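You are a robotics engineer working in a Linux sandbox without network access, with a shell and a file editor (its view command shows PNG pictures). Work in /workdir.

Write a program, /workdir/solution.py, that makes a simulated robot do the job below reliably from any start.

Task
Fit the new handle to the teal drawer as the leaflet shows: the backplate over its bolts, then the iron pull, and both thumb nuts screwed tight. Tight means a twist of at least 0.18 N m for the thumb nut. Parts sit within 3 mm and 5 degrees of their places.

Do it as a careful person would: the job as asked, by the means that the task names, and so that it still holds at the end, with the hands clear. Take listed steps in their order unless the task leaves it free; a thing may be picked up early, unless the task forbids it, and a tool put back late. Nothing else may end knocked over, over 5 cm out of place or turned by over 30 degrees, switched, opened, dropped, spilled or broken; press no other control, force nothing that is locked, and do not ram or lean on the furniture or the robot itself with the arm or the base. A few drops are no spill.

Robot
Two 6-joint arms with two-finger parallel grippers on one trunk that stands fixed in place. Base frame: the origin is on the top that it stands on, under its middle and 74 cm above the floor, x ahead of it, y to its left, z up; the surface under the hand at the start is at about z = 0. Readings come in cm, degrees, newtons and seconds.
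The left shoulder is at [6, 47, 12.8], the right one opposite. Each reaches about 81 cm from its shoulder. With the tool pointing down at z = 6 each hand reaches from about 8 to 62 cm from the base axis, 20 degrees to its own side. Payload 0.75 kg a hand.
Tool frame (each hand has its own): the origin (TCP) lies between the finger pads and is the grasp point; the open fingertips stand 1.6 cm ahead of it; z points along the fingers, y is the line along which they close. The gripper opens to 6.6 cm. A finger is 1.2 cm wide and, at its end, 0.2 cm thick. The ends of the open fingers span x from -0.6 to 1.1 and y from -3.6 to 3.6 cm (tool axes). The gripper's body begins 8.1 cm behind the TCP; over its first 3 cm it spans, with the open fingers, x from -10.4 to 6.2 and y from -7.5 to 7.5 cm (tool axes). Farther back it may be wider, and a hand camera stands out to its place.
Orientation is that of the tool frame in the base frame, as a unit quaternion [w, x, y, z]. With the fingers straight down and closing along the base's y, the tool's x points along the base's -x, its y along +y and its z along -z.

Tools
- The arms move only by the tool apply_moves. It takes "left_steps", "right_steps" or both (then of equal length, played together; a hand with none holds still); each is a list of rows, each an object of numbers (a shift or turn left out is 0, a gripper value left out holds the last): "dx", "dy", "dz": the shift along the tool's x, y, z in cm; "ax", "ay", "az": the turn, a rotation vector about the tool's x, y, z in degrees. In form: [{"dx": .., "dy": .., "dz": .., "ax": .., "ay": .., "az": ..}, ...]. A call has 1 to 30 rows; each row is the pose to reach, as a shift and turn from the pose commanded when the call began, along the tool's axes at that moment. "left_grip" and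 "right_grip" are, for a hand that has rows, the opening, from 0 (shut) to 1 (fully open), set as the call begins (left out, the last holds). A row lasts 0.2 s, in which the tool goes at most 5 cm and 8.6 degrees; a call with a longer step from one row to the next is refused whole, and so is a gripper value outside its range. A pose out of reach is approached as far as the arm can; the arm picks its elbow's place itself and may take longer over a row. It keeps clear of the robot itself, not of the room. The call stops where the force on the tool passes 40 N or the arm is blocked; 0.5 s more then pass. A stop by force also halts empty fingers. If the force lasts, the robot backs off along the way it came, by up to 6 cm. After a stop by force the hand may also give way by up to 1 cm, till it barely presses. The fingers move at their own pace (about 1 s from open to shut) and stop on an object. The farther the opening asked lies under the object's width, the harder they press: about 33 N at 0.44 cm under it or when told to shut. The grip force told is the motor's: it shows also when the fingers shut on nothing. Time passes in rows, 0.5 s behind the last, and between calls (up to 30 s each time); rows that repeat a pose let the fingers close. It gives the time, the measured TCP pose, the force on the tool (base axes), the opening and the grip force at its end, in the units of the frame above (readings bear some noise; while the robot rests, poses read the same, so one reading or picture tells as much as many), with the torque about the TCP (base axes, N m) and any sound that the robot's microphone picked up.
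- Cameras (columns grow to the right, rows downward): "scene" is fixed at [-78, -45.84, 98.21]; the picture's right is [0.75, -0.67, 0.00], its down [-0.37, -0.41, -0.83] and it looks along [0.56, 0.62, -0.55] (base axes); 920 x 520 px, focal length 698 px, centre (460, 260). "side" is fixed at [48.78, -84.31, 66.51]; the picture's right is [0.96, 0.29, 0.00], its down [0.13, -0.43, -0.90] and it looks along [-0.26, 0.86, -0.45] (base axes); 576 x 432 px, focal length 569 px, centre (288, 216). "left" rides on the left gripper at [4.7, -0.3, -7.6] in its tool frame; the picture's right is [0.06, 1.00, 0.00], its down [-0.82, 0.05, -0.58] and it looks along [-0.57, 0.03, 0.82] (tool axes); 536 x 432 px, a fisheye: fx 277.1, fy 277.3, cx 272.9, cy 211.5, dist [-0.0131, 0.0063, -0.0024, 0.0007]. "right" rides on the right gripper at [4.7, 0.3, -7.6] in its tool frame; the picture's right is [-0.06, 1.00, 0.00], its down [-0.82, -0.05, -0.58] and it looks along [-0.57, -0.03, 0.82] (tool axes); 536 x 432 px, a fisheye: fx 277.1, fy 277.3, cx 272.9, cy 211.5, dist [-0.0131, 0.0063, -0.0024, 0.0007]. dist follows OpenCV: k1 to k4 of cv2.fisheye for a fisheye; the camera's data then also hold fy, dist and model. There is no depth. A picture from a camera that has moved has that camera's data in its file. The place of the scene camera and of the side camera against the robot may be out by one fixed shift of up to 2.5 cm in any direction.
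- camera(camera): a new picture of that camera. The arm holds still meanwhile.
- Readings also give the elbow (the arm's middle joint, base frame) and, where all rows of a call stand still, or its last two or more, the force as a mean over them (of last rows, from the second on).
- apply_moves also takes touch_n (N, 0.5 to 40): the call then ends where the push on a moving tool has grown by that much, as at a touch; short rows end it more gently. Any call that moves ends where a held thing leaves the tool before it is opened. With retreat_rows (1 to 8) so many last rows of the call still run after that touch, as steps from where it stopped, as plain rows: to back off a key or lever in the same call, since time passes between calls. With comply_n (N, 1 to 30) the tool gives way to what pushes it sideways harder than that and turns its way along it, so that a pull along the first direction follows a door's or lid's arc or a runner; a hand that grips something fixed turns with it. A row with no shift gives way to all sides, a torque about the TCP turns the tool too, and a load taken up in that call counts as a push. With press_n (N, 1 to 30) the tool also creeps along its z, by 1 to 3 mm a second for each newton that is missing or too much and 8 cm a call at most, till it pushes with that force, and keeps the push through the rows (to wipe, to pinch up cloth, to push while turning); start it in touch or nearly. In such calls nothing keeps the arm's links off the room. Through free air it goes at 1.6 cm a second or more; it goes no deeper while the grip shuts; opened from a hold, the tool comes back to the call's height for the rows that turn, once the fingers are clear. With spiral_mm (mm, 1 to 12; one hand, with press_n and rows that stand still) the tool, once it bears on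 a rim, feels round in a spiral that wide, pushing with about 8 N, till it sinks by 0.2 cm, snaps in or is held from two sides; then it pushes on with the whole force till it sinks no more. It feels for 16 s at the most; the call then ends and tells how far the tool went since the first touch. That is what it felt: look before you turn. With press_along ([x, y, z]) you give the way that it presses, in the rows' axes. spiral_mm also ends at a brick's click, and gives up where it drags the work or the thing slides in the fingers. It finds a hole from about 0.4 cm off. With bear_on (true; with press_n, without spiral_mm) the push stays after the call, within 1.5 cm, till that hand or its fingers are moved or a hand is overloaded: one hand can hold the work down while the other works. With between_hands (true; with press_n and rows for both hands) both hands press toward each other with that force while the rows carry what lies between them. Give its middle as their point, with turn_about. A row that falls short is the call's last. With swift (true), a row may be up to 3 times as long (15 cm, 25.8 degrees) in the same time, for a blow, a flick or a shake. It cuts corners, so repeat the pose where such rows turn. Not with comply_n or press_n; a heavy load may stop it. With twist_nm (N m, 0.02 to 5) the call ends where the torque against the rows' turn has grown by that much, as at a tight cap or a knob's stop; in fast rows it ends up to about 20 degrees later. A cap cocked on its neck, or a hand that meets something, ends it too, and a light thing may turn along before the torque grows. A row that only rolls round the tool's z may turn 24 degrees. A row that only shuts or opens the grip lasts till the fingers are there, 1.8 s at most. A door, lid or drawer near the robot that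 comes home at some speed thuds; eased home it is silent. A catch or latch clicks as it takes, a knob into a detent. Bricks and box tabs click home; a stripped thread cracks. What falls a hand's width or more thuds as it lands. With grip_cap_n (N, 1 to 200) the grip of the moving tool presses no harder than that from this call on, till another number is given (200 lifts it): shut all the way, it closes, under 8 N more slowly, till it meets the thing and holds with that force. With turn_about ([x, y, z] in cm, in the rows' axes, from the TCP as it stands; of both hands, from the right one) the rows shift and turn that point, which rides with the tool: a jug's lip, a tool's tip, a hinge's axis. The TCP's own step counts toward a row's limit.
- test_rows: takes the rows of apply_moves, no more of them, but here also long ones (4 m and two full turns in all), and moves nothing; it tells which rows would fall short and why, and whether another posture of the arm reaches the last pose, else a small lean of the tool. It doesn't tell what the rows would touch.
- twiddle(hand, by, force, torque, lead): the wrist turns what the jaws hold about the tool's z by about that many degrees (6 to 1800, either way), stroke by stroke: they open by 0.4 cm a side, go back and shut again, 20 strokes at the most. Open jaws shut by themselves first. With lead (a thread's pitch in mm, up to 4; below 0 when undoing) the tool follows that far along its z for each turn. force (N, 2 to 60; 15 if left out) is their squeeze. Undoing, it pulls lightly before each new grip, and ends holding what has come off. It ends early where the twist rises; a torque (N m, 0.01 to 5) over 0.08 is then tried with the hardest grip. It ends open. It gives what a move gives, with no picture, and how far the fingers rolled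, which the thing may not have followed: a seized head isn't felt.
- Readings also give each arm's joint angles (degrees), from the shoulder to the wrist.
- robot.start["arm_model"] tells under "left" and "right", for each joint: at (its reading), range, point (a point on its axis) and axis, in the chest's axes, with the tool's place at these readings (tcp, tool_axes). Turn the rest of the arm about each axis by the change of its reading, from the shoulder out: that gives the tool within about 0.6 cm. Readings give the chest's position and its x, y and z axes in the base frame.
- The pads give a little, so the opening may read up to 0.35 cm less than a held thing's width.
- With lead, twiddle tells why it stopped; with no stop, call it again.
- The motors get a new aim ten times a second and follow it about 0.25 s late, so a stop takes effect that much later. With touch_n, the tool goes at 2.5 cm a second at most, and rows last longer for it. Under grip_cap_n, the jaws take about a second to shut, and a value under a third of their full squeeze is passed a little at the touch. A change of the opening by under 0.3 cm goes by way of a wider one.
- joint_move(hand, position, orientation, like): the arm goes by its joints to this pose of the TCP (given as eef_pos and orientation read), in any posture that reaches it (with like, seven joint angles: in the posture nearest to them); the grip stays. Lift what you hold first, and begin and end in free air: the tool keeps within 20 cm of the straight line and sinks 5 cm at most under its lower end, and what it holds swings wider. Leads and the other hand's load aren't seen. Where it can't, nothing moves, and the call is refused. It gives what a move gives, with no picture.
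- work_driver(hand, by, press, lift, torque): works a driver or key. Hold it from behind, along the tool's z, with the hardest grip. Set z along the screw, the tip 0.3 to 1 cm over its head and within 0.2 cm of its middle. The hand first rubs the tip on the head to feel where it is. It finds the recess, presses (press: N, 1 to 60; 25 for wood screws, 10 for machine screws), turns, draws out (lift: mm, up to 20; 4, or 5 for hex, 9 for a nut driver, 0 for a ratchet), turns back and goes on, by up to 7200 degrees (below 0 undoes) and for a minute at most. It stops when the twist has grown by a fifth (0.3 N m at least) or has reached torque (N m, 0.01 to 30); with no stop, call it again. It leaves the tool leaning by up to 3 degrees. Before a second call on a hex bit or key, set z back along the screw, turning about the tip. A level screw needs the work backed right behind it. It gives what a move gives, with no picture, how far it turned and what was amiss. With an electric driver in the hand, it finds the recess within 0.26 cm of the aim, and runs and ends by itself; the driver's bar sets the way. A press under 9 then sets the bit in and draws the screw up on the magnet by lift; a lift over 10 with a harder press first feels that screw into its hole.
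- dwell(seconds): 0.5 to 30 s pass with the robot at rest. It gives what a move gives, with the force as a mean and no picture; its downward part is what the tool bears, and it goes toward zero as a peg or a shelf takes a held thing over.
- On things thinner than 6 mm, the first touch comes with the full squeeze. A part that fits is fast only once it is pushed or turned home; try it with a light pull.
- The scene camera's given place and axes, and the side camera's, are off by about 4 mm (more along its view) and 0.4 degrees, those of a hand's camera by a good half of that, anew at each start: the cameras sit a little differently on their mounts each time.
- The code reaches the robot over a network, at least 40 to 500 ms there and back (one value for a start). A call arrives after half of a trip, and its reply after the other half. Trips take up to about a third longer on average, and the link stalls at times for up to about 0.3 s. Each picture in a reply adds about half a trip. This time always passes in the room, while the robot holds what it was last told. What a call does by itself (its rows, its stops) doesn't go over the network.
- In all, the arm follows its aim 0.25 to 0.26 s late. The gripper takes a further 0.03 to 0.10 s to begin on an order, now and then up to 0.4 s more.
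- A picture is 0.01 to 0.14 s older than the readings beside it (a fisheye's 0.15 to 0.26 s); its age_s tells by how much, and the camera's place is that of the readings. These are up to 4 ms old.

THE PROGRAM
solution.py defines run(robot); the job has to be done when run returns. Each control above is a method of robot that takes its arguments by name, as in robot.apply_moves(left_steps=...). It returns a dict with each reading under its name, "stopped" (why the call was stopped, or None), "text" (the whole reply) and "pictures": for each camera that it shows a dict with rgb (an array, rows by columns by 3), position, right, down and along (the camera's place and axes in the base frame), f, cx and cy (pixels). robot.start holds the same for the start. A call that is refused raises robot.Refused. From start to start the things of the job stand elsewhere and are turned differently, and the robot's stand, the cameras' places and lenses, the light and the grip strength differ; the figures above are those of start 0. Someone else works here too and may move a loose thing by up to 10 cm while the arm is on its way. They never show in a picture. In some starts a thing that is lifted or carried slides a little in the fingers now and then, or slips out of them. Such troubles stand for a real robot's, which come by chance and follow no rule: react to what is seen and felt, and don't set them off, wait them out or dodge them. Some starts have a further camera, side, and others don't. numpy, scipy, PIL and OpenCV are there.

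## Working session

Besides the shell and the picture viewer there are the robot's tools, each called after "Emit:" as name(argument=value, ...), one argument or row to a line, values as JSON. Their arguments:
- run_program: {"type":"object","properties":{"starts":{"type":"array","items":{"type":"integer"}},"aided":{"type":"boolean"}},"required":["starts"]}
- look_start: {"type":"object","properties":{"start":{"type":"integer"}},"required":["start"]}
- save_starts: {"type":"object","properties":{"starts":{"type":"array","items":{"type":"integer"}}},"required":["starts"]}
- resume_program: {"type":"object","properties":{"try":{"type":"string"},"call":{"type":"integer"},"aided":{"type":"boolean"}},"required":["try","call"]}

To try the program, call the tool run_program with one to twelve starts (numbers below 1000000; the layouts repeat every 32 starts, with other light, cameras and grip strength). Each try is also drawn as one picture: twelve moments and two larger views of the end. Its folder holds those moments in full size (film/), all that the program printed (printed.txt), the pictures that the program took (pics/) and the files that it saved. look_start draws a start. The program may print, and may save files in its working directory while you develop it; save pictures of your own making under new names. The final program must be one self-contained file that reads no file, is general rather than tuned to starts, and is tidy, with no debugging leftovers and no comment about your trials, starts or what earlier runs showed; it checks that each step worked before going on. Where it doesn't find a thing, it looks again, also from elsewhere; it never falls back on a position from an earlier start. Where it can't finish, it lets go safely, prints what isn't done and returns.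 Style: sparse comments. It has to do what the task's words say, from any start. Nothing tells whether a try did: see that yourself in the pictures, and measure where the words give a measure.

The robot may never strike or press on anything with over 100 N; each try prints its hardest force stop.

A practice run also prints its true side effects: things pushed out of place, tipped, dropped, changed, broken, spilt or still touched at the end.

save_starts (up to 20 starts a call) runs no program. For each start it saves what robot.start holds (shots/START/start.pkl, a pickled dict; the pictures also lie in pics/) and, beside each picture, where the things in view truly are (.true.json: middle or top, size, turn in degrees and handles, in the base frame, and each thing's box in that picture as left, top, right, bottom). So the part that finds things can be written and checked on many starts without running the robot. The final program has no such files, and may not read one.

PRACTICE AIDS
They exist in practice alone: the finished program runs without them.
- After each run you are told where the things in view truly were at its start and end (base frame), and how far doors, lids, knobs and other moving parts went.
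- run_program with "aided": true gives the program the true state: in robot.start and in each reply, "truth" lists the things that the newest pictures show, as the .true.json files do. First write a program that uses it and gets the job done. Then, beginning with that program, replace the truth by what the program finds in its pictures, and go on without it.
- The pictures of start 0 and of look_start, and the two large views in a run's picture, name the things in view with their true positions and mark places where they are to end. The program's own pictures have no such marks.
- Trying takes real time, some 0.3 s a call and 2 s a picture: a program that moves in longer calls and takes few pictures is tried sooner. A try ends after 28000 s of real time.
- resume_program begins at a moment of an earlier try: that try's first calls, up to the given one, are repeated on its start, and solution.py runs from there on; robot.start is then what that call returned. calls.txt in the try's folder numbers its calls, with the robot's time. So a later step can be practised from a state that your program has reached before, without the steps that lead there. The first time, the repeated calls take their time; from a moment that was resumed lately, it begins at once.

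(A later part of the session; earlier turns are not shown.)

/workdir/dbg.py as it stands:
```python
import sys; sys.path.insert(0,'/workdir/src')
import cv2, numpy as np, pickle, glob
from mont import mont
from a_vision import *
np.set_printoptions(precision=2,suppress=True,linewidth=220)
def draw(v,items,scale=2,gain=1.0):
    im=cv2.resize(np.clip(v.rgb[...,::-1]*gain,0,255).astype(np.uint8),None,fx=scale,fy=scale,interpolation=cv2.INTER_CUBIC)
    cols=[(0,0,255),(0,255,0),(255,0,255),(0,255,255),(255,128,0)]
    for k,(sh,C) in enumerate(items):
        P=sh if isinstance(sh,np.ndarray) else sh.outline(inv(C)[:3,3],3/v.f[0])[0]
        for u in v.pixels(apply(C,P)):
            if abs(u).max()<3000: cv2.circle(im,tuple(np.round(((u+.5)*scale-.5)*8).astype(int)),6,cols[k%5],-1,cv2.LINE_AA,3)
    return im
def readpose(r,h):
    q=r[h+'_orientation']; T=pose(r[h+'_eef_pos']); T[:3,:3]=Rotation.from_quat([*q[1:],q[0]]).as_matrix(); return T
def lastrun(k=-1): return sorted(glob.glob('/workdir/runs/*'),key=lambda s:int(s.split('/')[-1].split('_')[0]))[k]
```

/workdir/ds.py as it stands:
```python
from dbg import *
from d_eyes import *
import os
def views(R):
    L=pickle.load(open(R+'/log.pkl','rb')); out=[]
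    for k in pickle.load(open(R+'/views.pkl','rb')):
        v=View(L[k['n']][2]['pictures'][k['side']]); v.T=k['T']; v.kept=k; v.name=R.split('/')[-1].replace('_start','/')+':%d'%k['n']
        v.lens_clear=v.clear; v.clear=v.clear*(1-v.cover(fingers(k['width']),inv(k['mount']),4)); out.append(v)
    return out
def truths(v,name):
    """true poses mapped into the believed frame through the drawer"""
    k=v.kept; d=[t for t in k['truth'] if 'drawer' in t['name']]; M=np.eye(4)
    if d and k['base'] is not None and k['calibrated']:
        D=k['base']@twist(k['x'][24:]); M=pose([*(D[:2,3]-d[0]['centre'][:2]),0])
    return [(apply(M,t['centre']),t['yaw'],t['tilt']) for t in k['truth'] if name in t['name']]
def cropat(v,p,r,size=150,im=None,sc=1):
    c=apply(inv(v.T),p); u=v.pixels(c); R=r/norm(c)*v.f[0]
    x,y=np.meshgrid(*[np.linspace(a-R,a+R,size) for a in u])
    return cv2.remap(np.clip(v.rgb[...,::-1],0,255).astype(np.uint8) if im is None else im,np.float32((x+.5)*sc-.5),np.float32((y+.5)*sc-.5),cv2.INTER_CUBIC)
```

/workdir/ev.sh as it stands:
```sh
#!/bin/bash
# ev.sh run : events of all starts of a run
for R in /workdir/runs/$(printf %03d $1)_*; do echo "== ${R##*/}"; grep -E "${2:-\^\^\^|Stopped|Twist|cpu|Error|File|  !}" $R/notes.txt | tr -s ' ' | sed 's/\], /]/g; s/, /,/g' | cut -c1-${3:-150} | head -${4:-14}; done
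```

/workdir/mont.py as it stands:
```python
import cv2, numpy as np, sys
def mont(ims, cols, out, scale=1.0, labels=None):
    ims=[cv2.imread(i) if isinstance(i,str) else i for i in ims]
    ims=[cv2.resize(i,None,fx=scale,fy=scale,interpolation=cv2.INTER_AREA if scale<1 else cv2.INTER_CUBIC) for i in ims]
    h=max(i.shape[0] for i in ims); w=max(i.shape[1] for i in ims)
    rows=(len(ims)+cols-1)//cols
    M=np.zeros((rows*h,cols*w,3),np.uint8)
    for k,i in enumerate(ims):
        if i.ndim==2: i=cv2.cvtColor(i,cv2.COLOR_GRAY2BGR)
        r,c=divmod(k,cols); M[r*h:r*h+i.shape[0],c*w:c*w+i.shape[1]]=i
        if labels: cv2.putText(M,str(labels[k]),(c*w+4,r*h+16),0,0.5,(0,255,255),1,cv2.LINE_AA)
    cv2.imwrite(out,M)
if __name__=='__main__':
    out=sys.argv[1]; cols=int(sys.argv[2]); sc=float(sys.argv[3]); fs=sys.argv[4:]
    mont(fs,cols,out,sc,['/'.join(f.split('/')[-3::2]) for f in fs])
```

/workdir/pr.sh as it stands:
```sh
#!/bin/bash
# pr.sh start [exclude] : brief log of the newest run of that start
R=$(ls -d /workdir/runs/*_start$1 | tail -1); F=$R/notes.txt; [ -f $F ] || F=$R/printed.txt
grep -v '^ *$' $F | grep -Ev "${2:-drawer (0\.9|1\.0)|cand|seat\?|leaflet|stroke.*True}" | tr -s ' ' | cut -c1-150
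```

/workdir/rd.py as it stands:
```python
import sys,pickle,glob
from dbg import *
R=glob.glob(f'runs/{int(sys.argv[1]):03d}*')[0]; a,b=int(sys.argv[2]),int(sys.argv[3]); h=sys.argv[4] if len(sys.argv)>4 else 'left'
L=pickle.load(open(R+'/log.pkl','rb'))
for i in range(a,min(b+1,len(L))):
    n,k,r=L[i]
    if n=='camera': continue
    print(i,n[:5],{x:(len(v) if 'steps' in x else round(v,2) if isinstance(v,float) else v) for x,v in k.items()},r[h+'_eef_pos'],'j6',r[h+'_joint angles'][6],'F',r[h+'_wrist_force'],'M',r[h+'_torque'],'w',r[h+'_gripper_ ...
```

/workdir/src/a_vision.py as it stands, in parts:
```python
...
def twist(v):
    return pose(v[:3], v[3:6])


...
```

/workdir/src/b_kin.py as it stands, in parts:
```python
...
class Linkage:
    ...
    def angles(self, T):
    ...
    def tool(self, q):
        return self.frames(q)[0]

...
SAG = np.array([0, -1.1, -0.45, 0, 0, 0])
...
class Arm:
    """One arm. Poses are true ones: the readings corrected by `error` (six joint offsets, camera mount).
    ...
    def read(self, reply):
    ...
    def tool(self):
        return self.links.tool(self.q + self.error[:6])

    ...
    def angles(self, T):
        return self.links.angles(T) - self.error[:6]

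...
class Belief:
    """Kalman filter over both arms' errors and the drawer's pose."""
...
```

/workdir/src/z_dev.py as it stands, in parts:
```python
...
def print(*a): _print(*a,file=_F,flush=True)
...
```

Emit:
run_program(
  starts=[0,1,2,3,4,5,6,7],
  aided=true,
)

```text
start 0: the program ran to its end; ended at 627 s after 325 calls; force stops 0; side effects: none; picture: runs/022_start0/film.png
truly, at the start (base frame, cm): painted drawer middle [19.6, 13.5, 8.5], turned 73.0 degrees; enamel backplate middle [24.9, 40.4, 1.6], turned 16.0 degrees; iron pull middle [37.6, 21.6, 2.0], turned 75.0 degrees; thumb nut middle [27.6, -17.7, 0.8], turned -36.0 degrees; thumb nut middle [41.9, -0.5, 0.8], turned 10.0 degrees; covered button middle [31.7, -32.3, 2.1], turned 90.0 degrees; covered button middle [26.1, -32.3, 2.1], turned 90.0 degrees; padded ottoman lid middle [34.5, -60.0, 2.5], turned -90.0 degrees; covered button middle [37.3, -32.3, 2.1], turned 90.0 degrees; wooden rest middle [24.9, 40.4, 0.7], turned -74.0 degrees; covered button middle [31.7, -26.7, 2.1], turned 90.0 degrees; button block middle [34.5, -29.5, 1.1], turned -90.0 degrees; covered button middle [26.1, -26.7, 2.1], turned 90.0 degrees; covered button middle [37.3, -26.7, 2.1], turned 90.0 degrees; covered button middle [42.9, -26.7, 2.1], turned 90.0 degrees; leaflet middle [61.9, -60.0, 13.3], turned -90.0 degrees
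truly, at the end (base frame, cm): painted drawer middle [19.0, 13.7, 8.5], turned 73.0 degrees; enamel backplate middle [19.0, 13.6, 15.2], turned -107.0 degrees; iron pull middle [18.9, 13.7, 17.4], turned 73.0 degrees; thumb nut middle [21.3, 21.4, 16.7], turned -36.0 degrees; thumb nut middle [16.6, 6.1, 16.7], turned -4.0 degrees; wooden rest middle [24.9, 40.4, 0.7], turned -75.0 degrees; covered button middle [26.1, -32.3, 2.1], turned 90.0 degrees; covered button middle [31.7, -32.3, 2.1], turned 90.0 degrees; covered button middle [37.3, -32.3, 2.1], turned 90.0 degrees; padded ottoman lid middle [34.5, -60.0, 2.5], turned -90.0 degrees; covered button middle [26.1, -26.7, 2.1], turned 90.0 degrees; covered button middle [31.7, -26.7, 2.1], turned 90.0 degrees; button block middle [34.5, -29.5, 1.1], turned -90.0 degrees; covered button middle [37.3, -26.7, 2.1], turned 90.0 degrees; covered button middle [42.9, -26.7, 2.1], turned 90.0 degrees

start 1: the program ran to its end; ended at 682 s after 450 calls; force stops 1, the hardest at 40 N; side effects: none; picture: runs/022_start1/film.png
truly, at the start (base frame, cm): painted drawer middle [28.0, 10.1, 8.5], turned -169.0 degrees; enamel backplate middle [31.3, 25.8, 1.6], turned 4.0 degrees; iron pull middle [32.7, 36.5, 2.0], turned 174.0 degrees; thumb nut middle [30.3, -10.7, 0.8], turned 59.0 degrees; thumb nut middle [25.1, -21.3, 0.8], turned 149.0 degrees; wooden rest middle [31.3, 25.8, 0.7], turned -86.0 degrees; covered button middle [31.7, -42.3, 2.1], turned 90.0 degrees; covered button middle [26.1, -42.3, 2.1], turned 90.0 degrees; covered button middle [37.3, -42.3, 2.1], turned 90.0 degrees; covered button middle [31.7, -36.7, 2.1], turned 90.0 degrees; covered button middle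 [26.1, -36.7, 2.1], turned 90.0 degrees; covered button middle [37.3, -36.7, 2.1], turned 90.0 degrees; button block middle [34.5, -39.5, 1.1], turned -90.0 degrees; covered button middle [42.9, -36.7, 2.1], turned 90.0 degrees; padded ottoman lid middle [34.5, -70.0, 2.5], turned -90.0 degrees
truly, at the end (base frame, cm): painted drawer middle [25.0, 12.0, 8.5], turned -176.0 degrees; enamel backplate middle [25.0, 12.1, 15.2], turned 4.0 degrees; iron pull middle [25.0, 12.1, 17.4], turned -176.0 degrees; thumb nut middle [17.0, 11.5, 16.7], turned 42.0 degrees; thumb nut middle [33.0, 12.5, 16.7], turned 107.0 degrees; covered button middle [26.1, -42.3, 2.1], turned 90.0 degrees; covered button middle [31.7, -42.3, 2.1], turned 90.0 degrees; covered button middle [26.1, -36.7, 2.1], turned 90.0 degrees; covered button middle [31.7, -36.7, 2.1], turned 90.0 degrees; covered button middle [37.3, -42.3, 2.1], turned 90.0 degrees; covered button middle [37.3, -36.7, 2.1], turned 90.0 degrees; button block middle [34.5, -39.5, 1.1], turned -90.0 degrees; covered button middle [42.9, -36.7, 2.1], turned 90.0 degrees; wooden rest middle [31.3, 25.8, 0.7], turned -86.0 degrees; padded ottoman lid middle [34.5, -70.0, 2.5], turned -90.0 degrees

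start 2: the program ran to its end; ended at 911 s after 544 calls; force stops 0; side effects: none; picture: runs/022_start2/film.png
truly, at the start (base frame, cm): painted drawer middle [21.8, 7.5, 8.5], turned 53.0 degrees; enamel backplate middle [30.2, 29.9, 1.6], turned -2.0 degrees; iron pull middle [29.7, 45.0, 2.0], turned 133.0 degrees; thumb nut middle [22.0, -21.7, 0.8], turned 171.0 degrees; thumb nut middle [3.6, -17.7, 0.8], turned -81.0 degrees; wooden rest middle [30.2, 29.9, 0.7], turned -92.0 degrees; covered button middle [32.3, -37.3, 2.1], turned 90.0 degrees; covered button middle [26.7, -37.3, 2.1], turned 90.0 degrees; covered button middle [21.1, -37.3, 2.1], turned 90.0 degrees; covered button middle [32.3, -31.7, 2.1], turned 90.0 degrees; covered button middle [26.7, -31.7, 2.1], turned 90.0 degrees; button block middle [29.5, -34.5, 1.1], turned -90.0 degrees; covered button middle [37.9, -31.7, 2.1], turned 90.0 degrees; covered button middle [21.1, -31.7, 2.1], turned 90.0 degrees; padded ottoman lid middle [29.5, -65.0, 2.5], turned -90.0 degrees; leaflet middle [55.7, 16.9, 13.3], turned -96.0 degrees
truly, at the end (base frame, cm): painted drawer middle [21.5, 7.6, 8.5], turned 54.0 degrees; enamel backplate middle [21.5, 7.7, 15.2], turned -127.0 degrees; iron pull middle [21.5, 7.6, 17.4], turned 53.0 degrees; thumb nut middle [16.7, 1.2, 16.7], turned 139.0 degrees; thumb nut middle [26.2, 14.0, 16.7], turned -178.0 degrees; covered button middle [26.7, -37.3, 2.1], turned 90.0 degrees; covered button middle [21.1, -37.3, 2.1], turned 90.0 degrees; covered button middle [32.3, -37.3, 2.1], turned 90.0 degrees; covered button middle [26.7, -31.7, 2.1], turned 90.0 degrees; covered button middle [21.1, -31.7, 2.1], turned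 90.0 degrees; covered button middle [32.3, -31.7, 2.1], turned 90.0 degrees; button block middle [29.5, -34.5, 1.1], turned -90.0 degrees; covered button middle [37.9, -31.7, 2.1], turned 90.0 degrees; wooden rest middle [30.2, 29.9, 0.7], turned -92.0 degrees; padded ottoman lid middle [29.5, -65.0, 2.5], turned -90.0 degrees; leaflet middle [56.9, -65.0, 13.3], turned -90.0 degrees

start 3: the program ran to its end; ended at 186 s after 114 calls; force stops 0; side effects: none; picture: runs/022_start3/film.png
truly, at the start (base frame, cm): painted drawer middle [32.0, 10.3, 8.5], turned -163.0 degrees; enamel backplate middle [34.0, 27.0, 1.6], turned -3.0 degrees; iron pull middle [29.9, 40.3, 2.0], turned 2.0 degrees; thumb nut middle [26.0, -25.2, 0.8], turned -58.0 degrees; thumb nut middle [30.4, -14.0, 0.8], turned -103.0 degrees; wooden rest middle [34.0, 27.0, 0.7], turned -93.0 degrees; leaflet middle [61.1, -3.8, 13.3], turned -91.0 degrees; covered button middle [26.1, -36.7, 2.1], turned 90.0 degrees; covered button middle [31.7, -36.7, 2.1], turned 90.0 degrees; covered button middle [37.3, -36.7, 2.1], turned 90.0 degrees; covered button middle [42.9, -36.7, 2.1], turned 90.0 degrees; button block middle [34.5, -39.5, 1.1], turned -90.0 degrees
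truly, at the end (base frame, cm): painted drawer middle [32.0, 10.3, 8.5], turned -163.0 degrees; enamel backplate middle [32.1, 10.3, 15.2], turned 17.0 degrees; iron pull middle [32.0, 10.3, 17.4], turned 17.0 degrees; thumb nut middle [26.0, -25.2, 0.8], turned -58.0 degrees; thumb nut middle [30.4, -14.0, 0.8], turned -103.0 degrees; covered button middle [26.1, -42.3, 2.1], turned 90.0 degrees; covered button middle [31.7, -42.3, 2.1], turned 90.0 degrees; covered button middle [26.1, -36.7, 2.1], turned 90.0 degrees; covered button middle [31.7, -36.7, 2.1], turned 90.0 degrees; covered button middle [37.3, -42.3, 2.1], turned 90.0 degrees; covered button middle [37.3, -36.7, 2.1], turned 90.0 degrees; button block middle [34.5, -39.5, 1.1], turned -90.0 degrees; covered button middle [42.9, -36.7, 2.1], turned 90.0 degrees; wooden rest middle [34.0, 27.0, 0.7], turned -93.0 degrees; padded ottoman lid middle [34.5, -70.0, 2.5], turned -90.0 degrees

start 4: the program ran to its end; ended at 530 s after 269 calls; force stops 0; side effects: none; picture: runs/022_start4/film.png
truly, at the start (base frame, cm): painted drawer middle [31.0, 11.9, 8.5], turned -75.0 degrees; enamel backplate middle [40.3, 36.6, 1.6], turned 9.0 degrees; iron pull middle [23.4, 45.8, 2.0], turned -174.0 degrees; thumb nut middle [31.6, -14.8, 0.8], turned -94.0 degrees; thumb nut middle [15.5, 4.5, 0.8], turned -30.0 degrees; wooden rest middle [40.3, 36.6, 0.7], turned -81.0 degrees; covered button middle [31.7, -32.3, 2.1], turned 90.0 degrees; padded ottoman lid middle [34.5, -60.0, 2.5], turned -90.0 degrees; covered button middle [26.1, -32.3, 2.1], turned 90.0 degrees; covered button middle [37.3, -32.3, 2.1], turned 90.0 degrees; covered button middle [31.7, -26.7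, 2.1], turned 90.0 degrees; button block middle [34.5, -29.5, 1.1], turned -90.0 degrees; covered button middle [26.1, -26.7, 2.1], turned 90.0 degrees; covered button middle [37.3, -26.7, 2.1], turned 90.0 degrees; covered button middle [42.9, -26.7, 2.1], turned 90.0 degrees; leaflet middle [61.9, -60.0, 13.3], turned -90.0 degrees
truly, at the end (base frame, cm): painted drawer middle [30.8, 11.9, 8.5], turned -76.0 degrees; enamel backplate middle [30.8, 11.9, 15.2], turned -76.0 degrees; iron pull middle [30.7, 11.9, 17.4], turned 104.0 degrees; thumb nut middle [31.6, -14.8, 0.8], turned -94.0 degrees; thumb nut middle [32.7, 4.2, 16.7], turned -36.0 degrees; covered button middle [26.1, -32.3, 2.1], turned 90.0 degrees; covered button middle [31.7, -32.3, 2.1], turned 90.0 degrees; covered button middle [37.3, -32.3, 2.1], turned 90.0 degrees; padded ottoman lid middle [34.5, -60.0, 2.5], turned -90.0 degrees; covered button middle [26.1, -26.7, 2.1], turned 90.0 degrees; covered button middle [31.7, -26.7, 2.1], turned 90.0 degrees; button block middle [34.5, -29.5, 1.1], turned -90.0 degrees; wooden rest middle [40.3, 36.6, 0.7], turned -81.0 degrees; covered button middle [37.3, -26.7, 2.1], turned 90.0 degrees; covered button middle [42.9, -26.7, 2.1], turned 90.0 degrees

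start 5: the program ran to its end; ended at 696 s after 427 calls; force stops 0; side effects: none; picture: runs/022_start5/film.png
truly, at the start (base frame, cm): painted drawer middle [26.2, 3.7, 8.5], turned -78.0 degrees; enamel backplate middle [33.5, 25.5, 1.6], turned 0.0 degrees; iron pull middle [41.9, 38.8, 2.0], turned -65.0 degrees; thumb nut middle [26.7, -17.7, 0.8], turned 117.0 degrees; thumb nut middle [38.8, -6.5, 0.8], turned -86.0 degrees; wooden rest middle [33.5, 25.5, 0.7], turned -90.0 degrees; covered button middle [31.7, -42.3, 2.1], turned 90.0 degrees; covered button middle [26.1, -42.3, 2.1], turned 90.0 degrees; covered button middle [37.3, -42.3, 2.1], turned 90.0 degrees; covered button middle [31.7, -36.7, 2.1], turned 90.0 degrees; covered button middle [26.1, -36.7, 2.1], turned 90.0 degrees; covered button middle [37.3, -36.7, 2.1], turned 90.0 degrees; button block middle [34.5, -39.5, 1.1], turned -90.0 degrees; covered button middle [42.9, -36.7, 2.1], turned 90.0 degrees; padded ottoman lid middle [34.5, -70.0, 2.5], turned -90.0 degrees; leaflet middle [59.4, -1.7, 13.3], turned -88.0 degrees
truly, at the end (base frame, cm): painted drawer middle [27.1, 2.6, 8.5], turned -81.0 degrees; enamel backplate middle [27.2, 2.5, 15.2], turned -81.0 degrees; iron pull middle [27.2, 2.6, 17.4], turned -81.0 degrees; thumb nut middle [25.8, 10.5, 16.7], turned 84.0 degrees; thumb nut middle [28.4, -5.3, 16.7], turned -116.0 degrees; covered button middle [26.1, -42.3, 2.1], turned 90.0 degrees; covered button middle [31.7, -42.3, 2.1], turned 90.0 degrees; covered button middle [26.1, -36.7, 2.1], turned 90.0 degrees; covered button middle [31.7, -36.7, 2.1], turned 90.0 degrees; covered button middle [37.3, -42.3, 2.1], turned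 90.0 degrees; covered button middle [37.3, -36.7, 2.1], turned 90.0 degrees; button block middle [34.5, -39.5, 1.1], turned -90.0 degrees; covered button middle [42.9, -36.7, 2.1], turned 90.0 degrees; wooden rest middle [33.5, 25.5, 0.7], turned -90.0 degrees; padded ottoman lid middle [34.5, -70.0, 2.5], turned -90.0 degrees

start 6: the program ran to its end; ended at 1156 s after 570 calls; force stops 0; side effects: none; picture: runs/022_start6/film.png
truly, at the start (base frame, cm): painted drawer middle [31.0, 4.6, 8.5], turned -169.0 degrees; enamel backplate middle [28.8, 22.1, 1.6], turned -19.0 degrees; iron pull middle [35.5, 44.4, 2.0], turned -71.0 degrees; thumb nut middle [36.7, -11.8, 0.8], turned -29.0 degrees; thumb nut middle [9.2, -19.6, 0.8], turned 12.0 degrees; wooden rest middle [28.8, 22.1, 0.7], turned -109.0 degrees; covered button middle [31.7, -37.3, 2.1], turned 90.0 degrees; covered button middle [26.1, -37.3, 2.1], turned 90.0 degrees; covered button middle [37.3, -37.3, 2.1], turned 90.0 degrees; covered button middle [31.7, -31.7, 2.1], turned 90.0 degrees; covered button middle [26.1, -31.7, 2.1], turned 90.0 degrees; button block middle [34.5, -34.5, 1.1], turned -90.0 degrees; covered button middle [37.3, -31.7, 2.1], turned 90.0 degrees; padded ottoman lid middle [34.5, -65.0, 2.5], turned -90.0 degrees; covered button middle [42.9, -31.7, 2.1], turned 90.0 degrees; leaflet middle [61.9, -65.0, 13.3], turned -90.0 degrees
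truly, at the end (base frame, cm): painted drawer middle [30.8, 4.6, 8.5], turned -169.0 degrees; enamel backplate middle [30.8, 4.5, 15.2], turned 11.0 degrees; iron pull middle [30.9, 4.6, 17.4], turned 11.0 degrees; thumb nut middle [23.0, 3.0, 16.7], turned -61.0 degrees; thumb nut middle [38.7, 6.1, 17.3], turned 13.0 degrees; covered button middle [26.1, -37.3, 2.1], turned 90.0 degrees; covered button middle [31.7, -37.3, 2.1], turned 90.0 degrees; covered button middle [26.1, -31.7, 2.1], turned 90.0 degrees; covered button middle [37.3, -37.3, 2.1], turned 90.0 degrees; covered button middle [31.7, -31.7, 2.1], turned 90.0 degrees; button block middle [34.5, -34.5, 1.1], turned -90.0 degrees; covered button middle [37.3, -31.7, 2.1], turned 90.0 degrees; padded ottoman lid middle [34.5, -65.0, 2.5], turned -90.0 degrees; covered button middle [42.9, -31.7, 2.1], turned 90.0 degrees; wooden rest middle [28.8, 22.2, 0.7], turned -109.0 degrees

start 7: the program ran to its end; ended at 99 s after 43 calls; force stops 15, the hardest at 65 N; side effects: dp plate is still touched; picture: runs/022_start7/film.png
truly, at the start (base frame, cm): painted drawer middle [31.3, -3.2, 8.5], turned -83.0 degrees; enamel backplate middle [21.6, 27.9, 1.6], turned 8.0 degrees; iron pull middle [30.6, 35.8, 2.0], turned 174.0 degrees; thumb nut middle [21.1, -2.2, 0.8], turned 4.0 degrees; thumb nut middle [33.6, -28.3, 0.8], turned 177.0 degrees; wooden rest middle [21.6, 27.9, 0.7], turned -82.0 degrees; leaflet middle [53.5, -3.7, 13.3], turned -98.0 degrees; covered button middle [26.1, -36.7, 2.1], turned 90.0 degrees; covered button middle [31.7, -36.7, 2.1], turned 90.0 degrees; covered button middle [37.3, -36.7, 2.1], turned 90.0 degrees; covered button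 middle [42.9, -36.7, 2.1], turned 90.0 degrees; button block middle [34.5, -39.5, 1.1], turned -90.0 degrees
truly, at the end (base frame, cm): painted drawer middle [31.3, -3.1, 8.5], turned -83.0 degrees; enamel backplate middle [27.0, 3.2, 16.7], turned -50.0 degrees; iron pull middle [30.6, 35.8, 2.0], turned 174.0 degrees; thumb nut middle [21.1, -2.2, 0.8], turned 4.0 degrees; thumb nut middle [33.6, -28.3, 0.8], turned 177.0 degrees; leaflet middle [53.5, -3.7, 13.3], turned -98.0 degrees; covered button middle [26.1, -42.3, 2.1], turned 90.0 degrees; wooden rest middle [21.6, 27.9, 0.7], turned -82.0 degrees; covered button middle [31.7, -42.3, 2.1], turned 90.0 degrees; covered button middle [26.1, -36.7, 2.1], turned 90.0 degrees; covered button middle [31.7, -36.7, 2.1], turned 90.0 degrees; covered button middle [37.3, -42.3, 2.1], turned 90.0 degrees; covered button middle [37.3, -36.7, 2.1], turned 90.0 degrees; button block middle [34.5, -39.5, 1.1], turned -90.0 degrees; covered button middle [42.9, -36.7, 2.1], turned 90.0 degrees; padded ottoman lid middle [34.5, -70.0, 2.5], turned -90.0 degrees
```

```bash
cd /workdir && ./ev.sh 22
```

```text
== 022_start0
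25 ! apply_moves stopped in row 5 (left hand): the held thing left the tool; the commanded pose is now the measured one
25 ^^^ the backplate is not in the fingers [([24.8,40.4,1.6]15.0,0),([37.6,21.6,2.0]75.0,0),([27.6,-17.7,0.8]-36.0,0),([41.9,-0.5,0.8]10.0,0)]
68 ! apply_moves stopped in row 9 (left hand): the held thing left the tool; the commanded pose is now the measured one
68 ^^^ the pull is not in the fingers [([19.6,13.4,15.2]-107.0,0),([37.7,21.3,2.0]75.0,0),([27.6,-17.7,0.8]-36.0,0),([41.9,-0.5,0.8]10.0,0)]
Twist on the thumb nut: 0.28 N m.
Twist on the thumb nut: 0.37 N m.
cpu 18
== 022_start1
182 ^^^ the thumb nut does not go over its bolts [([28.2,9.9,15.3]12.0,0),([28.2,10.0,17.5]-168.0,0),([20.3,8.2,17.5]64.0,0),([25.1,-21.3,0.8]149.0,0)
188 ^^^ the drawer is not where it was [([28.3,10.0,16.1]9.0,4),([28.4,10.1,18.3]-172.0,4),([20.4,8.9,18.7]33.0,4),([25.1,-21.3,0.8]149.0,0)]
189 ! apply_moves stopped in row 9 (right hand): the force on the tool passed its limit at 40 N (the readings are from after the stop); the commanded 
189 ^^^ stopped in row 9 (right hand): the force on the tool passed [([25.8,11.4,15.2]3.0,0),([25.9,11.4,17.4]-177.0,0),([19.4,9.4,21.2]63.0,9),([25.1
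Twist on the thumb nut: 0.28 N m.
308 ^^^ the thumb nut has moved [([25.7,11.6,15.2]2.0,0),([25.8,11.6,17.4]-178.0,0),([17.8,11.2,16.7]40.0,0),([25.1,-21.3,0.8]149.0,0)]
337 ^^^ the drawer is not where it was [([25.7,11.6,15.2]2.0,0),([25.8,11.6,17.4]-178.0,0),([17.8,11.2,16.7]40.0,0),([33.8,11.8,17.3]131.0,0)]
348 ^^^ the drawer is not where it was [([25.4,11.7,15.2]2.0,0),([25.4,11.7,17.4]-178.0,0),([17.4,11.3,16.7]41.0,0),([33.4,12.0,17.3]133.0,0)]
Twist on the thumb nut: 0.30 N m.
cpu 22
== 022_start2
131 ^^^ the drawer is not where it was [([21.9,7.5,15.2]-127.0,0),([21.8,7.5,17.4]53.0,0),([17.0,1.1,17.3]-177.0,0),([3.6,-17.7,0.8]-81.0,0)]
139 ^^^ the drawer is not where it was [([21.9,7.5,15.2]-127.0,0),([21.8,7.5,17.4]53.0,0),([17.0,1.1,17.3]-177.0,0),([3.6,-17.7,0.8]-81.0,0)]
216 ^^^ row 1 steps farther than a row can; nothing moved [([21.8,7.5,15.2]-127.0,0),([21.7,7.4,17.4]52.0,0),([16.9,1.1,16.7]143.0,0),([3.6,-17.7,0.8]
265 ^^^ row 1 steps farther than a row can; nothing moved [([21.6,7.4,15.2]-128.0,0),([21.5,7.3,17.4]52.0,0),([16.7,1.0,16.7]141.0,0),([3.6,-17.7,0.8]
Twist on the thumb nut: 0.32 N m.
355 ^^^ the drawer is not where it was [([21.6,7.4,15.2]-128.0,0),([21.5,7.3,17.4]52.0,0),([16.7,1.0,16.7]138.0,0),([26.7,13.7,20.0]-30.0,1)]
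381 ^^^ the drawer is not where it was [([21.6,7.4,15.2]-127.0,0),([21.6,7.3,17.4]52.0,0),([16.7,1.0,16.7]138.0,0),([26.4,13.7,17.3]-34.0,0)]
395 ^^^ the drawer is not where it was [([21.6,7.5,15.2]-127.0,0),([21.5,7.5,17.4]53.0,0),([16.7,1.1,16.7]139.0,0),([26.4,13.7,17.5]-18.0,13)]
398 ^^^ the drawer is not where it was [([21.6,7.5,15.2]-127.0,0),([21.5,7.5,17.4]53.0,0),([16.7,1.1,16.7]139.0,0),([26.4,13.3,19.6]-55.0,7)]
404 ^^^ the drawer is not where it was [([21.6,7.5,15.2]-127.0,0),([21.5,7.5,17.4]53.0,0),([16.7,1.1,16.7]139.0,0),([26.4,13.6,18.6]-76.0,2)]
422 ^^^ the drawer is not where it was [([21.6,7.5,15.2]-127.0,0),([21.5,7.5,17.4]53.0,0),([16.7,1.1,16.7]139.0,0),([26.4,13.5,17.5]-77.0,14)]
425 ^^^ the drawer is not where it was [([21.6,7.5,15.2]-127.0,0),([21.5,7.5,17.4]53.0,0),([16.7,1.1,16.7]139.0,0),([26.2,13.6,19.8]-74.0,1)]
445 ^^^ the drawer is not where it was [([21.6,7.5,15.2]-127.0,0),([21.5,7.5,17.4]53.0,0),([16.7,1.1,16.7]139.0,0),([26.3,13.9,19.9]-129.0,1)]
451 ^^^ the drawer is not where it was [([21.6,7.5,15.2]-127.0,0),([21.5,7.5,17.4]53.0,0),([16.7,1.1,16.7]139.0,0),([26.4,13.8,18.5]-149.0,1)]
== 022_start3
80 ^^^ the drawer is not where it was [([32.1,10.3,15.2]17.0,0),([32.0,10.3,17.4]17.0,0),([26.0,-25.2,0.8]-58.0,0),([30.4,-14.0,0.8]-103.0,0)]
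83 ^^^ the drawer is not where it was [([32.1,10.3,15.2]17.0,0),([32.0,10.3,17.4]17.0,0),([26.0,-25.2,0.8]-58.0,0),([30.4,-14.0,0.8]-103.0,0)]
86 ^^^ the drawer is not where it was [([32.1,10.3,15.2]17.0,0),([32.0,10.3,17.4]17.0,0),([26.0,-25.2,0.8]-58.0,0),([30.4,-14.0,0.8]-103.0,0)]
89 ^^^ the drawer is not where it was [([32.1,10.3,15.2]17.0,0),([32.0,10.3,17.4]17.0,0),([26.0,-25.2,0.8]-58.0,0),([30.4,-14.0,0.8]-103.0,0)]
92 ^^^ the drawer is not where it was [([32.1,10.3,15.2]17.0,0),([32.0,10.3,17.4]17.0,0),([26.0,-25.2,0.8]-58.0,0),([30.4,-14.0,0.8]-103.0,0)]
95 ^^^ the drawer is not where it was [([32.1,10.3,15.2]17.0,0),([32.0,10.3,17.4]17.0,0),([26.0,-25.2,0.8]-58.0,0),([30.4,-14.0,0.8]-103.0,0)]
98 ^^^ the drawer is not where it was [([32.1,10.3,15.2]17.0,0),([32.0,10.3,17.4]17.0,0),([26.0,-25.2,0.8]-58.0,0),([30.4,-14.0,0.8]-103.0,0)]
101 ^^^ the drawer is not where it was [([32.1,10.3,15.2]17.0,0),([32.0,10.3,17.4]17.0,0),([26.0,-25.2,0.8]-58.0,0),([30.4,-14.0,0.8]-103.0,0)]
104 ^^^ the drawer is not where it was [([32.1,10.3,15.2]17.0,0),([32.0,10.3,17.4]17.0,0),([26.0,-25.2,0.8]-58.0,0),([30.4,-14.0,0.8]-103.0,0)]
107 ^^^ the drawer is not where it was [([32.1,10.3,15.2]17.0,0),([32.0,10.3,17.4]17.0,0),([26.0,-25.2,0.8]-58.0,0),([30.4,-14.0,0.8]-103.0,0)]
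110 ^^^ the drawer is not where it was [([32.1,10.3,15.2]17.0,0),([32.0,10.3,17.4]17.0,0),([26.0,-25.2,0.8]-58.0,0),([30.4,-14.0,0.8]-103.0,0)]
113 ^^^ the drawer is not where it was [([32.1,10.3,15.2]17.0,0),([32.0,10.3,17.4]17.0,0),([26.0,-25.2,0.8]-58.0,0),([30.4,-14.0,0.8]-103.0,0)]
Stopped: the drawer is not where it was.
cpu 20
== 022_start4
51 ^^^ the pull has moved [([31.1,11.9,15.2]-75.0,0),([25.7,51.2,2.0]-167.0,0),([31.6,-14.8,0.8]-94.0,0),([15.5,4.5,0.8]-30.0,0)]
123 ^^^ the thumb nut is not on its bolt [([31.1,11.9,15.2]-75.0,0),([31.0,11.8,17.4]105.0,0),([31.6,-14.8,0.8]-94.0,0),([33.0,4.2,17.3]-4.0,0)]
192 ^^^ row 1 steps farther than a row can; nothing moved [([30.9,11.7,15.2]-76.0,0),([30.8,11.7,17.4]104.0,0),([31.6,-14.8,0.8]-94.0,0),([32.8,4.0,16
Twist on the thumb nut: 0.39 N m.
233 ^^^ the drawer is not where it was [([30.8,11.9,15.2]-76.0,0),([30.7,11.9,17.4]104.0,0),([31.6,-14.8,0.8]-94.0,0),([32.7,4.2,16.7]-36.0,0)]
236 ^^^ the drawer is not where it was [([30.8,11.9,15.2]-76.0,0),([30.7,11.9,17.4]104.0,0),([31.6,-14.8,0.8]-94.0,0),([32.7,4.2,16.7]-36.0,0)]
239 ^^^ the drawer is not where it was [([30.8,11.9,15.2]-76.0,0),([30.7,11.9,17.4]104.0,0),([31.6,-14.8,0.8]-94.0,0),([32.7,4.2,16.7]-36.0,0)]
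242 ^^^ the drawer is not where it was [([30.8,11.9,15.2]-76.0,0),([30.7,11.9,17.4]104.0,0),([31.6,-14.8,0.8]-94.0,0),([32.7,4.2,16.7]-36.0,0)]
245 ^^^ the drawer is not where it was [([30.8,11.9,15.2]-76.0,0),([30.7,11.9,17.4]104.0,0),([31.6,-14.8,0.8]-94.0,0),([32.7,4.2,16.7]-36.0,0)]
248 ^^^ the drawer is not where it was [([30.8,11.9,15.2]-76.0,0),([30.7,11.9,17.4]104.0,0),([31.6,-14.8,0.8]-94.0,0),([32.7,4.2,16.7]-36.0,0)]
251 ^^^ the drawer is not where it was [([30.8,11.9,15.2]-76.0,0),([30.7,11.9,17.4]104.0,0),([31.6,-14.8,0.8]-94.0,0),([32.7,4.2,16.7]-36.0,0)]
254 ^^^ the drawer is not where it was [([30.8,11.9,15.2]-76.0,0),([30.7,11.9,17.4]104.0,0),([31.6,-14.8,0.8]-94.0,0),([32.7,4.2,16.7]-36.0,0)]
257 ^^^ the drawer is not where it was [([30.8,11.9,15.2]-76.0,0),([30.7,11.9,17.4]104.0,0),([31.6,-14.8,0.8]-94.0,0),([32.7,4.2,16.7]-36.0,0)]
260 ^^^ the drawer is not where it was [([30.8,11.9,15.2]-76.0,0),([30.7,11.9,17.4]104.0,0),([31.6,-14.8,0.8]-94.0,0),([32.7,4.2,16.7]-36.0,0)]
== 022_start5
207 ^^^ row 1 steps farther than a row can; nothing moved [([26.4,3.5,15.2]-78.0,0),([26.4,3.6,17.4]-78.0,0),([26.7,-17.7,0.8]117.0,0),([28.0,-4.2,16.
Twist on the thumb nut: 0.27 N m.
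384 ^^^ row 1 steps farther than a row can; nothing moved [([26.1,3.5,15.2]-78.0,0),([26.1,3.6,17.4]-78.0,0),([24.4,11.4,16.7]90.0,0),([27.7,-4.2,16.7
393 ! apply_moves stopped in row 7 (left hand): the held thing left the tool; the commanded pose is now the measured one
Twist on the thumb nut: 0.31 N m.
cpu 19
== 022_start6
100 ^^^ row 1 steps farther than a row can; nothing moved [([31.0,4.5,15.2]11.0,0),([31.1,4.6,17.4]11.0,0),([23.3,3.1,18.3]-36.0,1),([9.2,-19.6,0.8]12
Twist on the thumb nut: 0.32 N m.
257 ^^^ the thumb nut is not where it was [([30.8,4.5,15.2]11.0,0),([30.9,4.6,17.4]11.0,0),([23.0,3.0,16.7]-61.0,0),([38.7,6.1,17.3]13.0,0)]
280 ^^^ the thumb nut is not where it was [([30.8,4.5,15.2]11.0,0),([30.9,4.6,17.4]11.0,0),([23.0,3.0,16.7]-61.0,0),([38.7,6.1,17.3]13.0,0)]
328 ^^^ the thumb nut is not where it was [([30.8,4.5,15.2]11.0,0),([30.9,4.6,17.4]11.0,0),([23.0,3.0,16.7]-61.0,0),([38.7,6.1,17.3]13.0,0)]
345 ^^^ the thumb nut is not where it was [([30.8,4.5,15.2]11.0,0),([30.9,4.6,17.4]11.0,0),([23.0,3.0,16.7]-61.0,0),([38.7,6.1,17.3]13.0,0)]
410 ^^^ the thumb nut is not where it was [([30.8,4.5,15.2]11.0,0),([30.9,4.6,17.4]11.0,0),([23.0,3.0,16.7]-61.0,0),([38.7,6.1,17.3]13.0,0)]
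483 ^^^ the thumb nut is not where it was [([30.8,4.5,15.2]11.0,0),([30.9,4.6,17.4]11.0,0),([23.0,3.0,16.7]-61.0,0),([38.7,6.1,17.3]13.0,0)]
Stopped: the thumb nut is not to be seen.
cpu 29
== 022_start7
29 ! apply_moves stopped in row 12 (left hand): the force on the tool passed its limit at 40 N (the readings are from after the stop); the commanded p
29 ^^^ stopped in row 12 (left hand): the force on the tool passed [([28.8,0.6,16.0]-80.0,6),([30.6,35.8,2.0]174.0,0),([21.1,-2.2,0.8]4.0,0),([33.6,-2
30 ! apply_moves stopped in row 5 (left hand): the force on the tool passed its limit at 40 N (the readings are from after the stop); the commanded po
30 ^^^ stopped in row 5 (left hand): the force on the tool passed i [([27.6,2.9,16.2]-80.0,9),([30.6,35.8,2.0]174.0,0),([21.1,-2.2,0.8]4.0,0),([33.6,-
31 ! apply_moves stopped in row 7 (left hand): the force on the tool passed its limit at 49 N (the readings are from after the stop); the commanded po
31 ^^^ stopped in row 7 (left hand): the force on the tool passed i [([27.1,3.6,16.2]-79.0,10),([30.6,35.8,2.0]174.0,0),([21.1,-2.2,0.8]4.0,0),([33.6,
32 ! apply_moves stopped in row 6 (left hand): the force on the tool passed its limit at 48 N (the readings are from after the stop); the commanded po
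32 ^^^ stopped in row 6 (left hand): the force on the tool passed i [([27.0,3.7,16.3]-78.0,11),([30.6,35.8,2.0]174.0,0),([21.1,-2.2,0.8]4.0,0),([33.6,
33 ! apply_moves stopped in row 6 (left hand): the force on the tool passed its limit at 58 N (the readings are from after the stop); the commanded po
33 ^^^ stopped in row 6 (left hand): the force on the tool passed i [([27.1,3.6,16.3]-77.0,11),([30.6,35.8,2.0]174.0,0),([21.1,-2.2,0.8]4.0,0),([33.6,
34 ! apply_moves stopped in row 5 (left hand): the force on the tool passed its limit at 46 N (the readings are from after the stop); the commanded po
34 ^^^ stopped in row 5 (left hand): the force on the tool passed i [([27.1,3.6,16.3]-75.0,11),([30.6,35.8,2.0]174.0,0),([21.1,-2.2,0.8]4.0,0),([33.6,
35 ! apply_moves stopped in row 5 (left hand): the force on the tool passed its limit at 50 N (the readings are from after the stop); the commanded po
35 ^^^ stopped in row 5 (left hand): the force on the tool passed i [([27.0,3.5,16.3]-73.0,12),([30.6,35.8,2.0]174.0,0),([21.1,-2.2,0.8]4.0,0),([33.6,
```

```bash
cd /workdir && ./pr.sh 7 | head -12; python3 rd.py 22 0 0 >/dev/null 2>&1; sed -i "s#R=glob.glob(f'runs/{int(sys.argv\[1\]):03d}\*')\[0\]#R=sorted(glob.glob(f'runs/*_start{sys.argv[1]}'))[-1]#" rd.py; python3 rd.py 7 28 31 | cut -c1-200; python3 - <<'E'
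from ds import *
import types
L=pickle.load(open('runs/022_start7/log.pkl','rb'))
print(L[29][2]['text'][:420])
b=Belief(); a=Arm(types.SimpleNamespace(start=L[0][2]),'left',b.x[:12]); a.read(L[28][2]); T=a.links.tool(a.q+SAG)
for r in L[29][1]['left_steps'][::2]:
    X=T@twist(np.array(list(r.values()))); print(X[:3,3],a.links.angles(X))
a.read(L[29][2]); print(a.q)
E
```

```text
0 drawer hint 0.75 [30.4 -4. 14.95 0. 0. 92. ]
5 drawer 0.86 80 1 9 [ 0.27 -0.1 -0.16 2.37 2.67 -0.99]
9 calibrated left [ 0.02 -0.01 -0.03 0.78 1.19 -2.91 0.05 -0.12 -0.73 0.11 0.02 -0.08] [ 31. -3.16 14.95 -0. 0. -83.99]
15 plan backplate 0.79 left [ 0.03 0. 1.24 0. -12. 0. ] 6.6
18 part backplate 0.96 [ 0.04 0.24 -0. 0. 0.06 0.02]
21 part backplate 0.97 [ 0. 0. -0.02 0. -0.07 -0.05]
24 part backplate 1.0 [ 0. 0.06 0.01 -0. -0.11 0.06]
26 grasped 3.91 [-0.39 -0. -1.13 -0.04 12.07 -0.24]
27 site 0 [ 31. -3.16 14.95 -0. 0. -83.99]
29 ! apply_moves stopped in row 12 (left hand): the force on the tool passed its limit at 40 N (the readings are from after the stop); the commanded p
Trying again: stopped in row 12 (left hand): the force on the tool passed its limit at 40 N (the readings are from after the stop); the commanded pose
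29 ^^^ stopped in row 12 (left hand): the force on the tool passed [([28.8, 0.6, 16.0], -80.0, 6), ([30.6, 35.8, 2.0], 174.0, 0), ([21.1, -2.2, 0.8], 
28 apply {'left_steps': 18} [26.02, 6.75, 26.67] j6 -9.0 F [-7.6, 11.1, -8.5] M [-0.12, -0.12, 0.04] w 3.91 27.5
29 apply {'left_steps': 17} [28.63, -0.3, 16.77] j6 -19.9 F [8.4, -16.9, 9.3] M [0.22, -0.16, 0.04] w 3.91 28.0
30 apply {'left_steps': 14} [27.4, 1.91, 16.8] j6 -19.3 F [2.9, -5.7, 7.5] M [0.3, -0.08, 0.06] w 3.91 28.0
31 apply {'left_steps': 14} [26.93, 2.65, 16.82] j6 -18.5 F [-1.0, 1.0, 1.5] M [0.18, -0.01, -0.01] w 3.91 27.5
t: 69.1
left_eef_pos: [28.63, -0.3, 16.77]
left_orientation: [-0.069, 0.667, 0.742, -0.022]
left_wrist_force: [8.4, -16.9, 9.3]
left_torque: [0.22, -0.16, 0.04]
left_gripper_width: 3.91
left_grip_force: 28.0
left_joint angles: [62.5, 45.2, 0.0, 31.6, 5.4, 109.7, -19.9]
left_elbow: [17.79, 24.38, 29.71]
right_eef_pos: [26.53, -44.97, 33.19]
right_orientation: [0.01, 0.0, 1.0, -0.001]
right_wrist_force: [0.5, -0.5, 0.8
[25.97  6.11 27.94] [-61.96  39.72  27.84  -5.16 117.55  15.11]
[26.49  5.08 26.12] [-61.81  45.59  21.66  -5.83 121.    21.52]
[27.63  2.99 21.84] [-61.8   50.39  21.76  -5.57 116.77  22.03]
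[28.55  1.27 17.96] [-61.79  54.53  21.84  -5.41 112.57  22.44]
[29.13  0.19 15.07] [-61.78  57.53  21.91  -5.31 109.52  22.72]
[29.88 -1.23 15.36] [-61.79  56.21  23.38  -5.18 103.65  23.21]
[30.76 -2.85 19.44] [-61.79  50.47  26.28  -5.02  95.08  23.9 ]
[31.13 -3.51 21.7 ] [-61.8   47.59  27.74  -4.94  90.78  24.25]
[31.13 -3.51 21.7 ] [-61.8   47.59  27.74  -4.94  90.78  24.25]
[-62.5   56.41  20.45  -5.38 109.68  19.86]
```

```bash
cd /workdir && ./pr.sh 3 'cand|seat|\^\^|Try' | grep -E '^(7[0-9]|8[0-3]) '; ./pr.sh 4 'cand|seat|\^\^|Try' | grep -E '^(12[0-3]|22.|23[0-3]) '; ./pr.sh 2 'cand|seat|\^\^|Try' | grep -E '^(13[0-1]|355) ';  ./pr.sh 1 'cand|seat|\^\^|Try' | grep -E '^(337) '; python3 mont.py v/a.png 3 0.66 $(ls runs/022_start3/d080* | head -1) $(ls runs/022_start4/d233* | head -1) $(ls runs/022_start4/d123*nut* | head -1) $(ls runs/022_start2/d131* | head -1) $(ls runs/022_start2/d355* | head -1) $(ls runs/022_start1/d337* | head -1)
```

```text
71 held 0.91 0.78 [-0.33 0.02 -3.5 0.29 0.36 0.28]
71 drawer 1.0 74 2 0 [-0.02 -0. -0. 0.05 0.06 -0.07]
71 holes [ 0.04 -0.03 0.95 0.04 -0.05 0.92] -1.81 [([32.0, 10.4, 17.7], 17.0, 0)]
76 drawer 0.98 83 3 0 [ 0.01 -0.02 -0.02 0.03 0.02 0.1 ]
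76 part pull 0.95 [-0.02 0. 0.08 0.07 -0.26 -0.16]
76 plan thumb nut 2.7 right [ -0.08 0. 1.84 0. -24. 0. ] 4.4
80 drawer 0.57 46 0 3 [-1.41 0.02 0.28 0.99 -0.71 -1.32]
80 plan thumb nut 2.7 right [ -0.08 0. 1.84 0. -24. 0. ] 4.4
83 drawer 0.55 44 0 3 [-0.75 0.09 0.09 1.09 -0.31 -0.92]
83 plan thumb nut 2.7 right [ -0.08 0. 1.84 0. -24. 0. ] 4.4
121 drawer 0.94 115 0 2 [ 0.08 -0.03 -0. -0.13 0.19 -0.11]
121 drawer 0.97 117 0 2 [ 0.24 -0.06 0. 0.03 -0.28 1.48]
121 drawer 0.96 117 0 2 [-0.3 0.06 -0.01 -0.11 0.2 1.49]
121 on bolt 0.0 0.0 [0. 0. 1.2 0. 0. 0. ]
221 wrench [0.18 0.25 0.35] 2.78 2.44 [8.19 0.1 1.07] [([32.7, 4.2, 16.7], -36.0, 0)]
225 drawer 0.77 86 2 1 [-0.02 0.02 0.01 0.06 -0.11 0.1 ]
225 on bolt 0.71 0.02 [ 0.01 -0.02 0.97 0.36 -0.42 0. ]
227 plan thumb nut 10.0 right [ 0.23 0.09 1.76 0. -0. 20. ] 4.4
233 drawer 0.25 23 0 0 [ 0.65 0.15 -0.36 0.61 -0.44 2.62]
233 plan thumb nut 10.0 right [ 0.23 0.09 1.76 0. -0. 20. ] 4.4
131 screw right -130 130 -36.98
355 held 0.67 0.08 [-0.83 0.11 -1.51 22.63 11.89 99.3 ]
355 drawer 0.7 51 4 0 [-0.03 0.32 0.03 0.03 -0.16 0.45]
355 drawer 0.51 55 1 1 [-0.05 0.52 -0.07 -0.03 -0. 0.72]
355 drawer 0.37 40 0 2 [ 0.22 -0.37 0. -0.01 -0.01 2.28]
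355 site 0 [27.04 13.44 16.5 -0.01 -0.01 52.08]
337 held 0.86 0.04 [-0.87 0.11 -1.95 23.22 27.94 56.26]
337 drawer 0.93 37 2 1 [-0.06 -0.02 0.07 -0.12 0.01 -0.08]
337 drawer 0.87 40 0 3 [-0.77 1.45 0.02 0.08 0.12 -9.89]
337 drawer 0.92 34 2 1 [ 0.86 -1.43 0.08 -0.12 0.02 -9.47]
337 site 0 [ 34.05 11.99 16.5 0.03 -0.01 -17.4 ]ls: cannot access 'runs/022_start4/d123*nut*': No such file or directory
ls: cannot access 'runs/022_start2/d131*': No such file or directory
```

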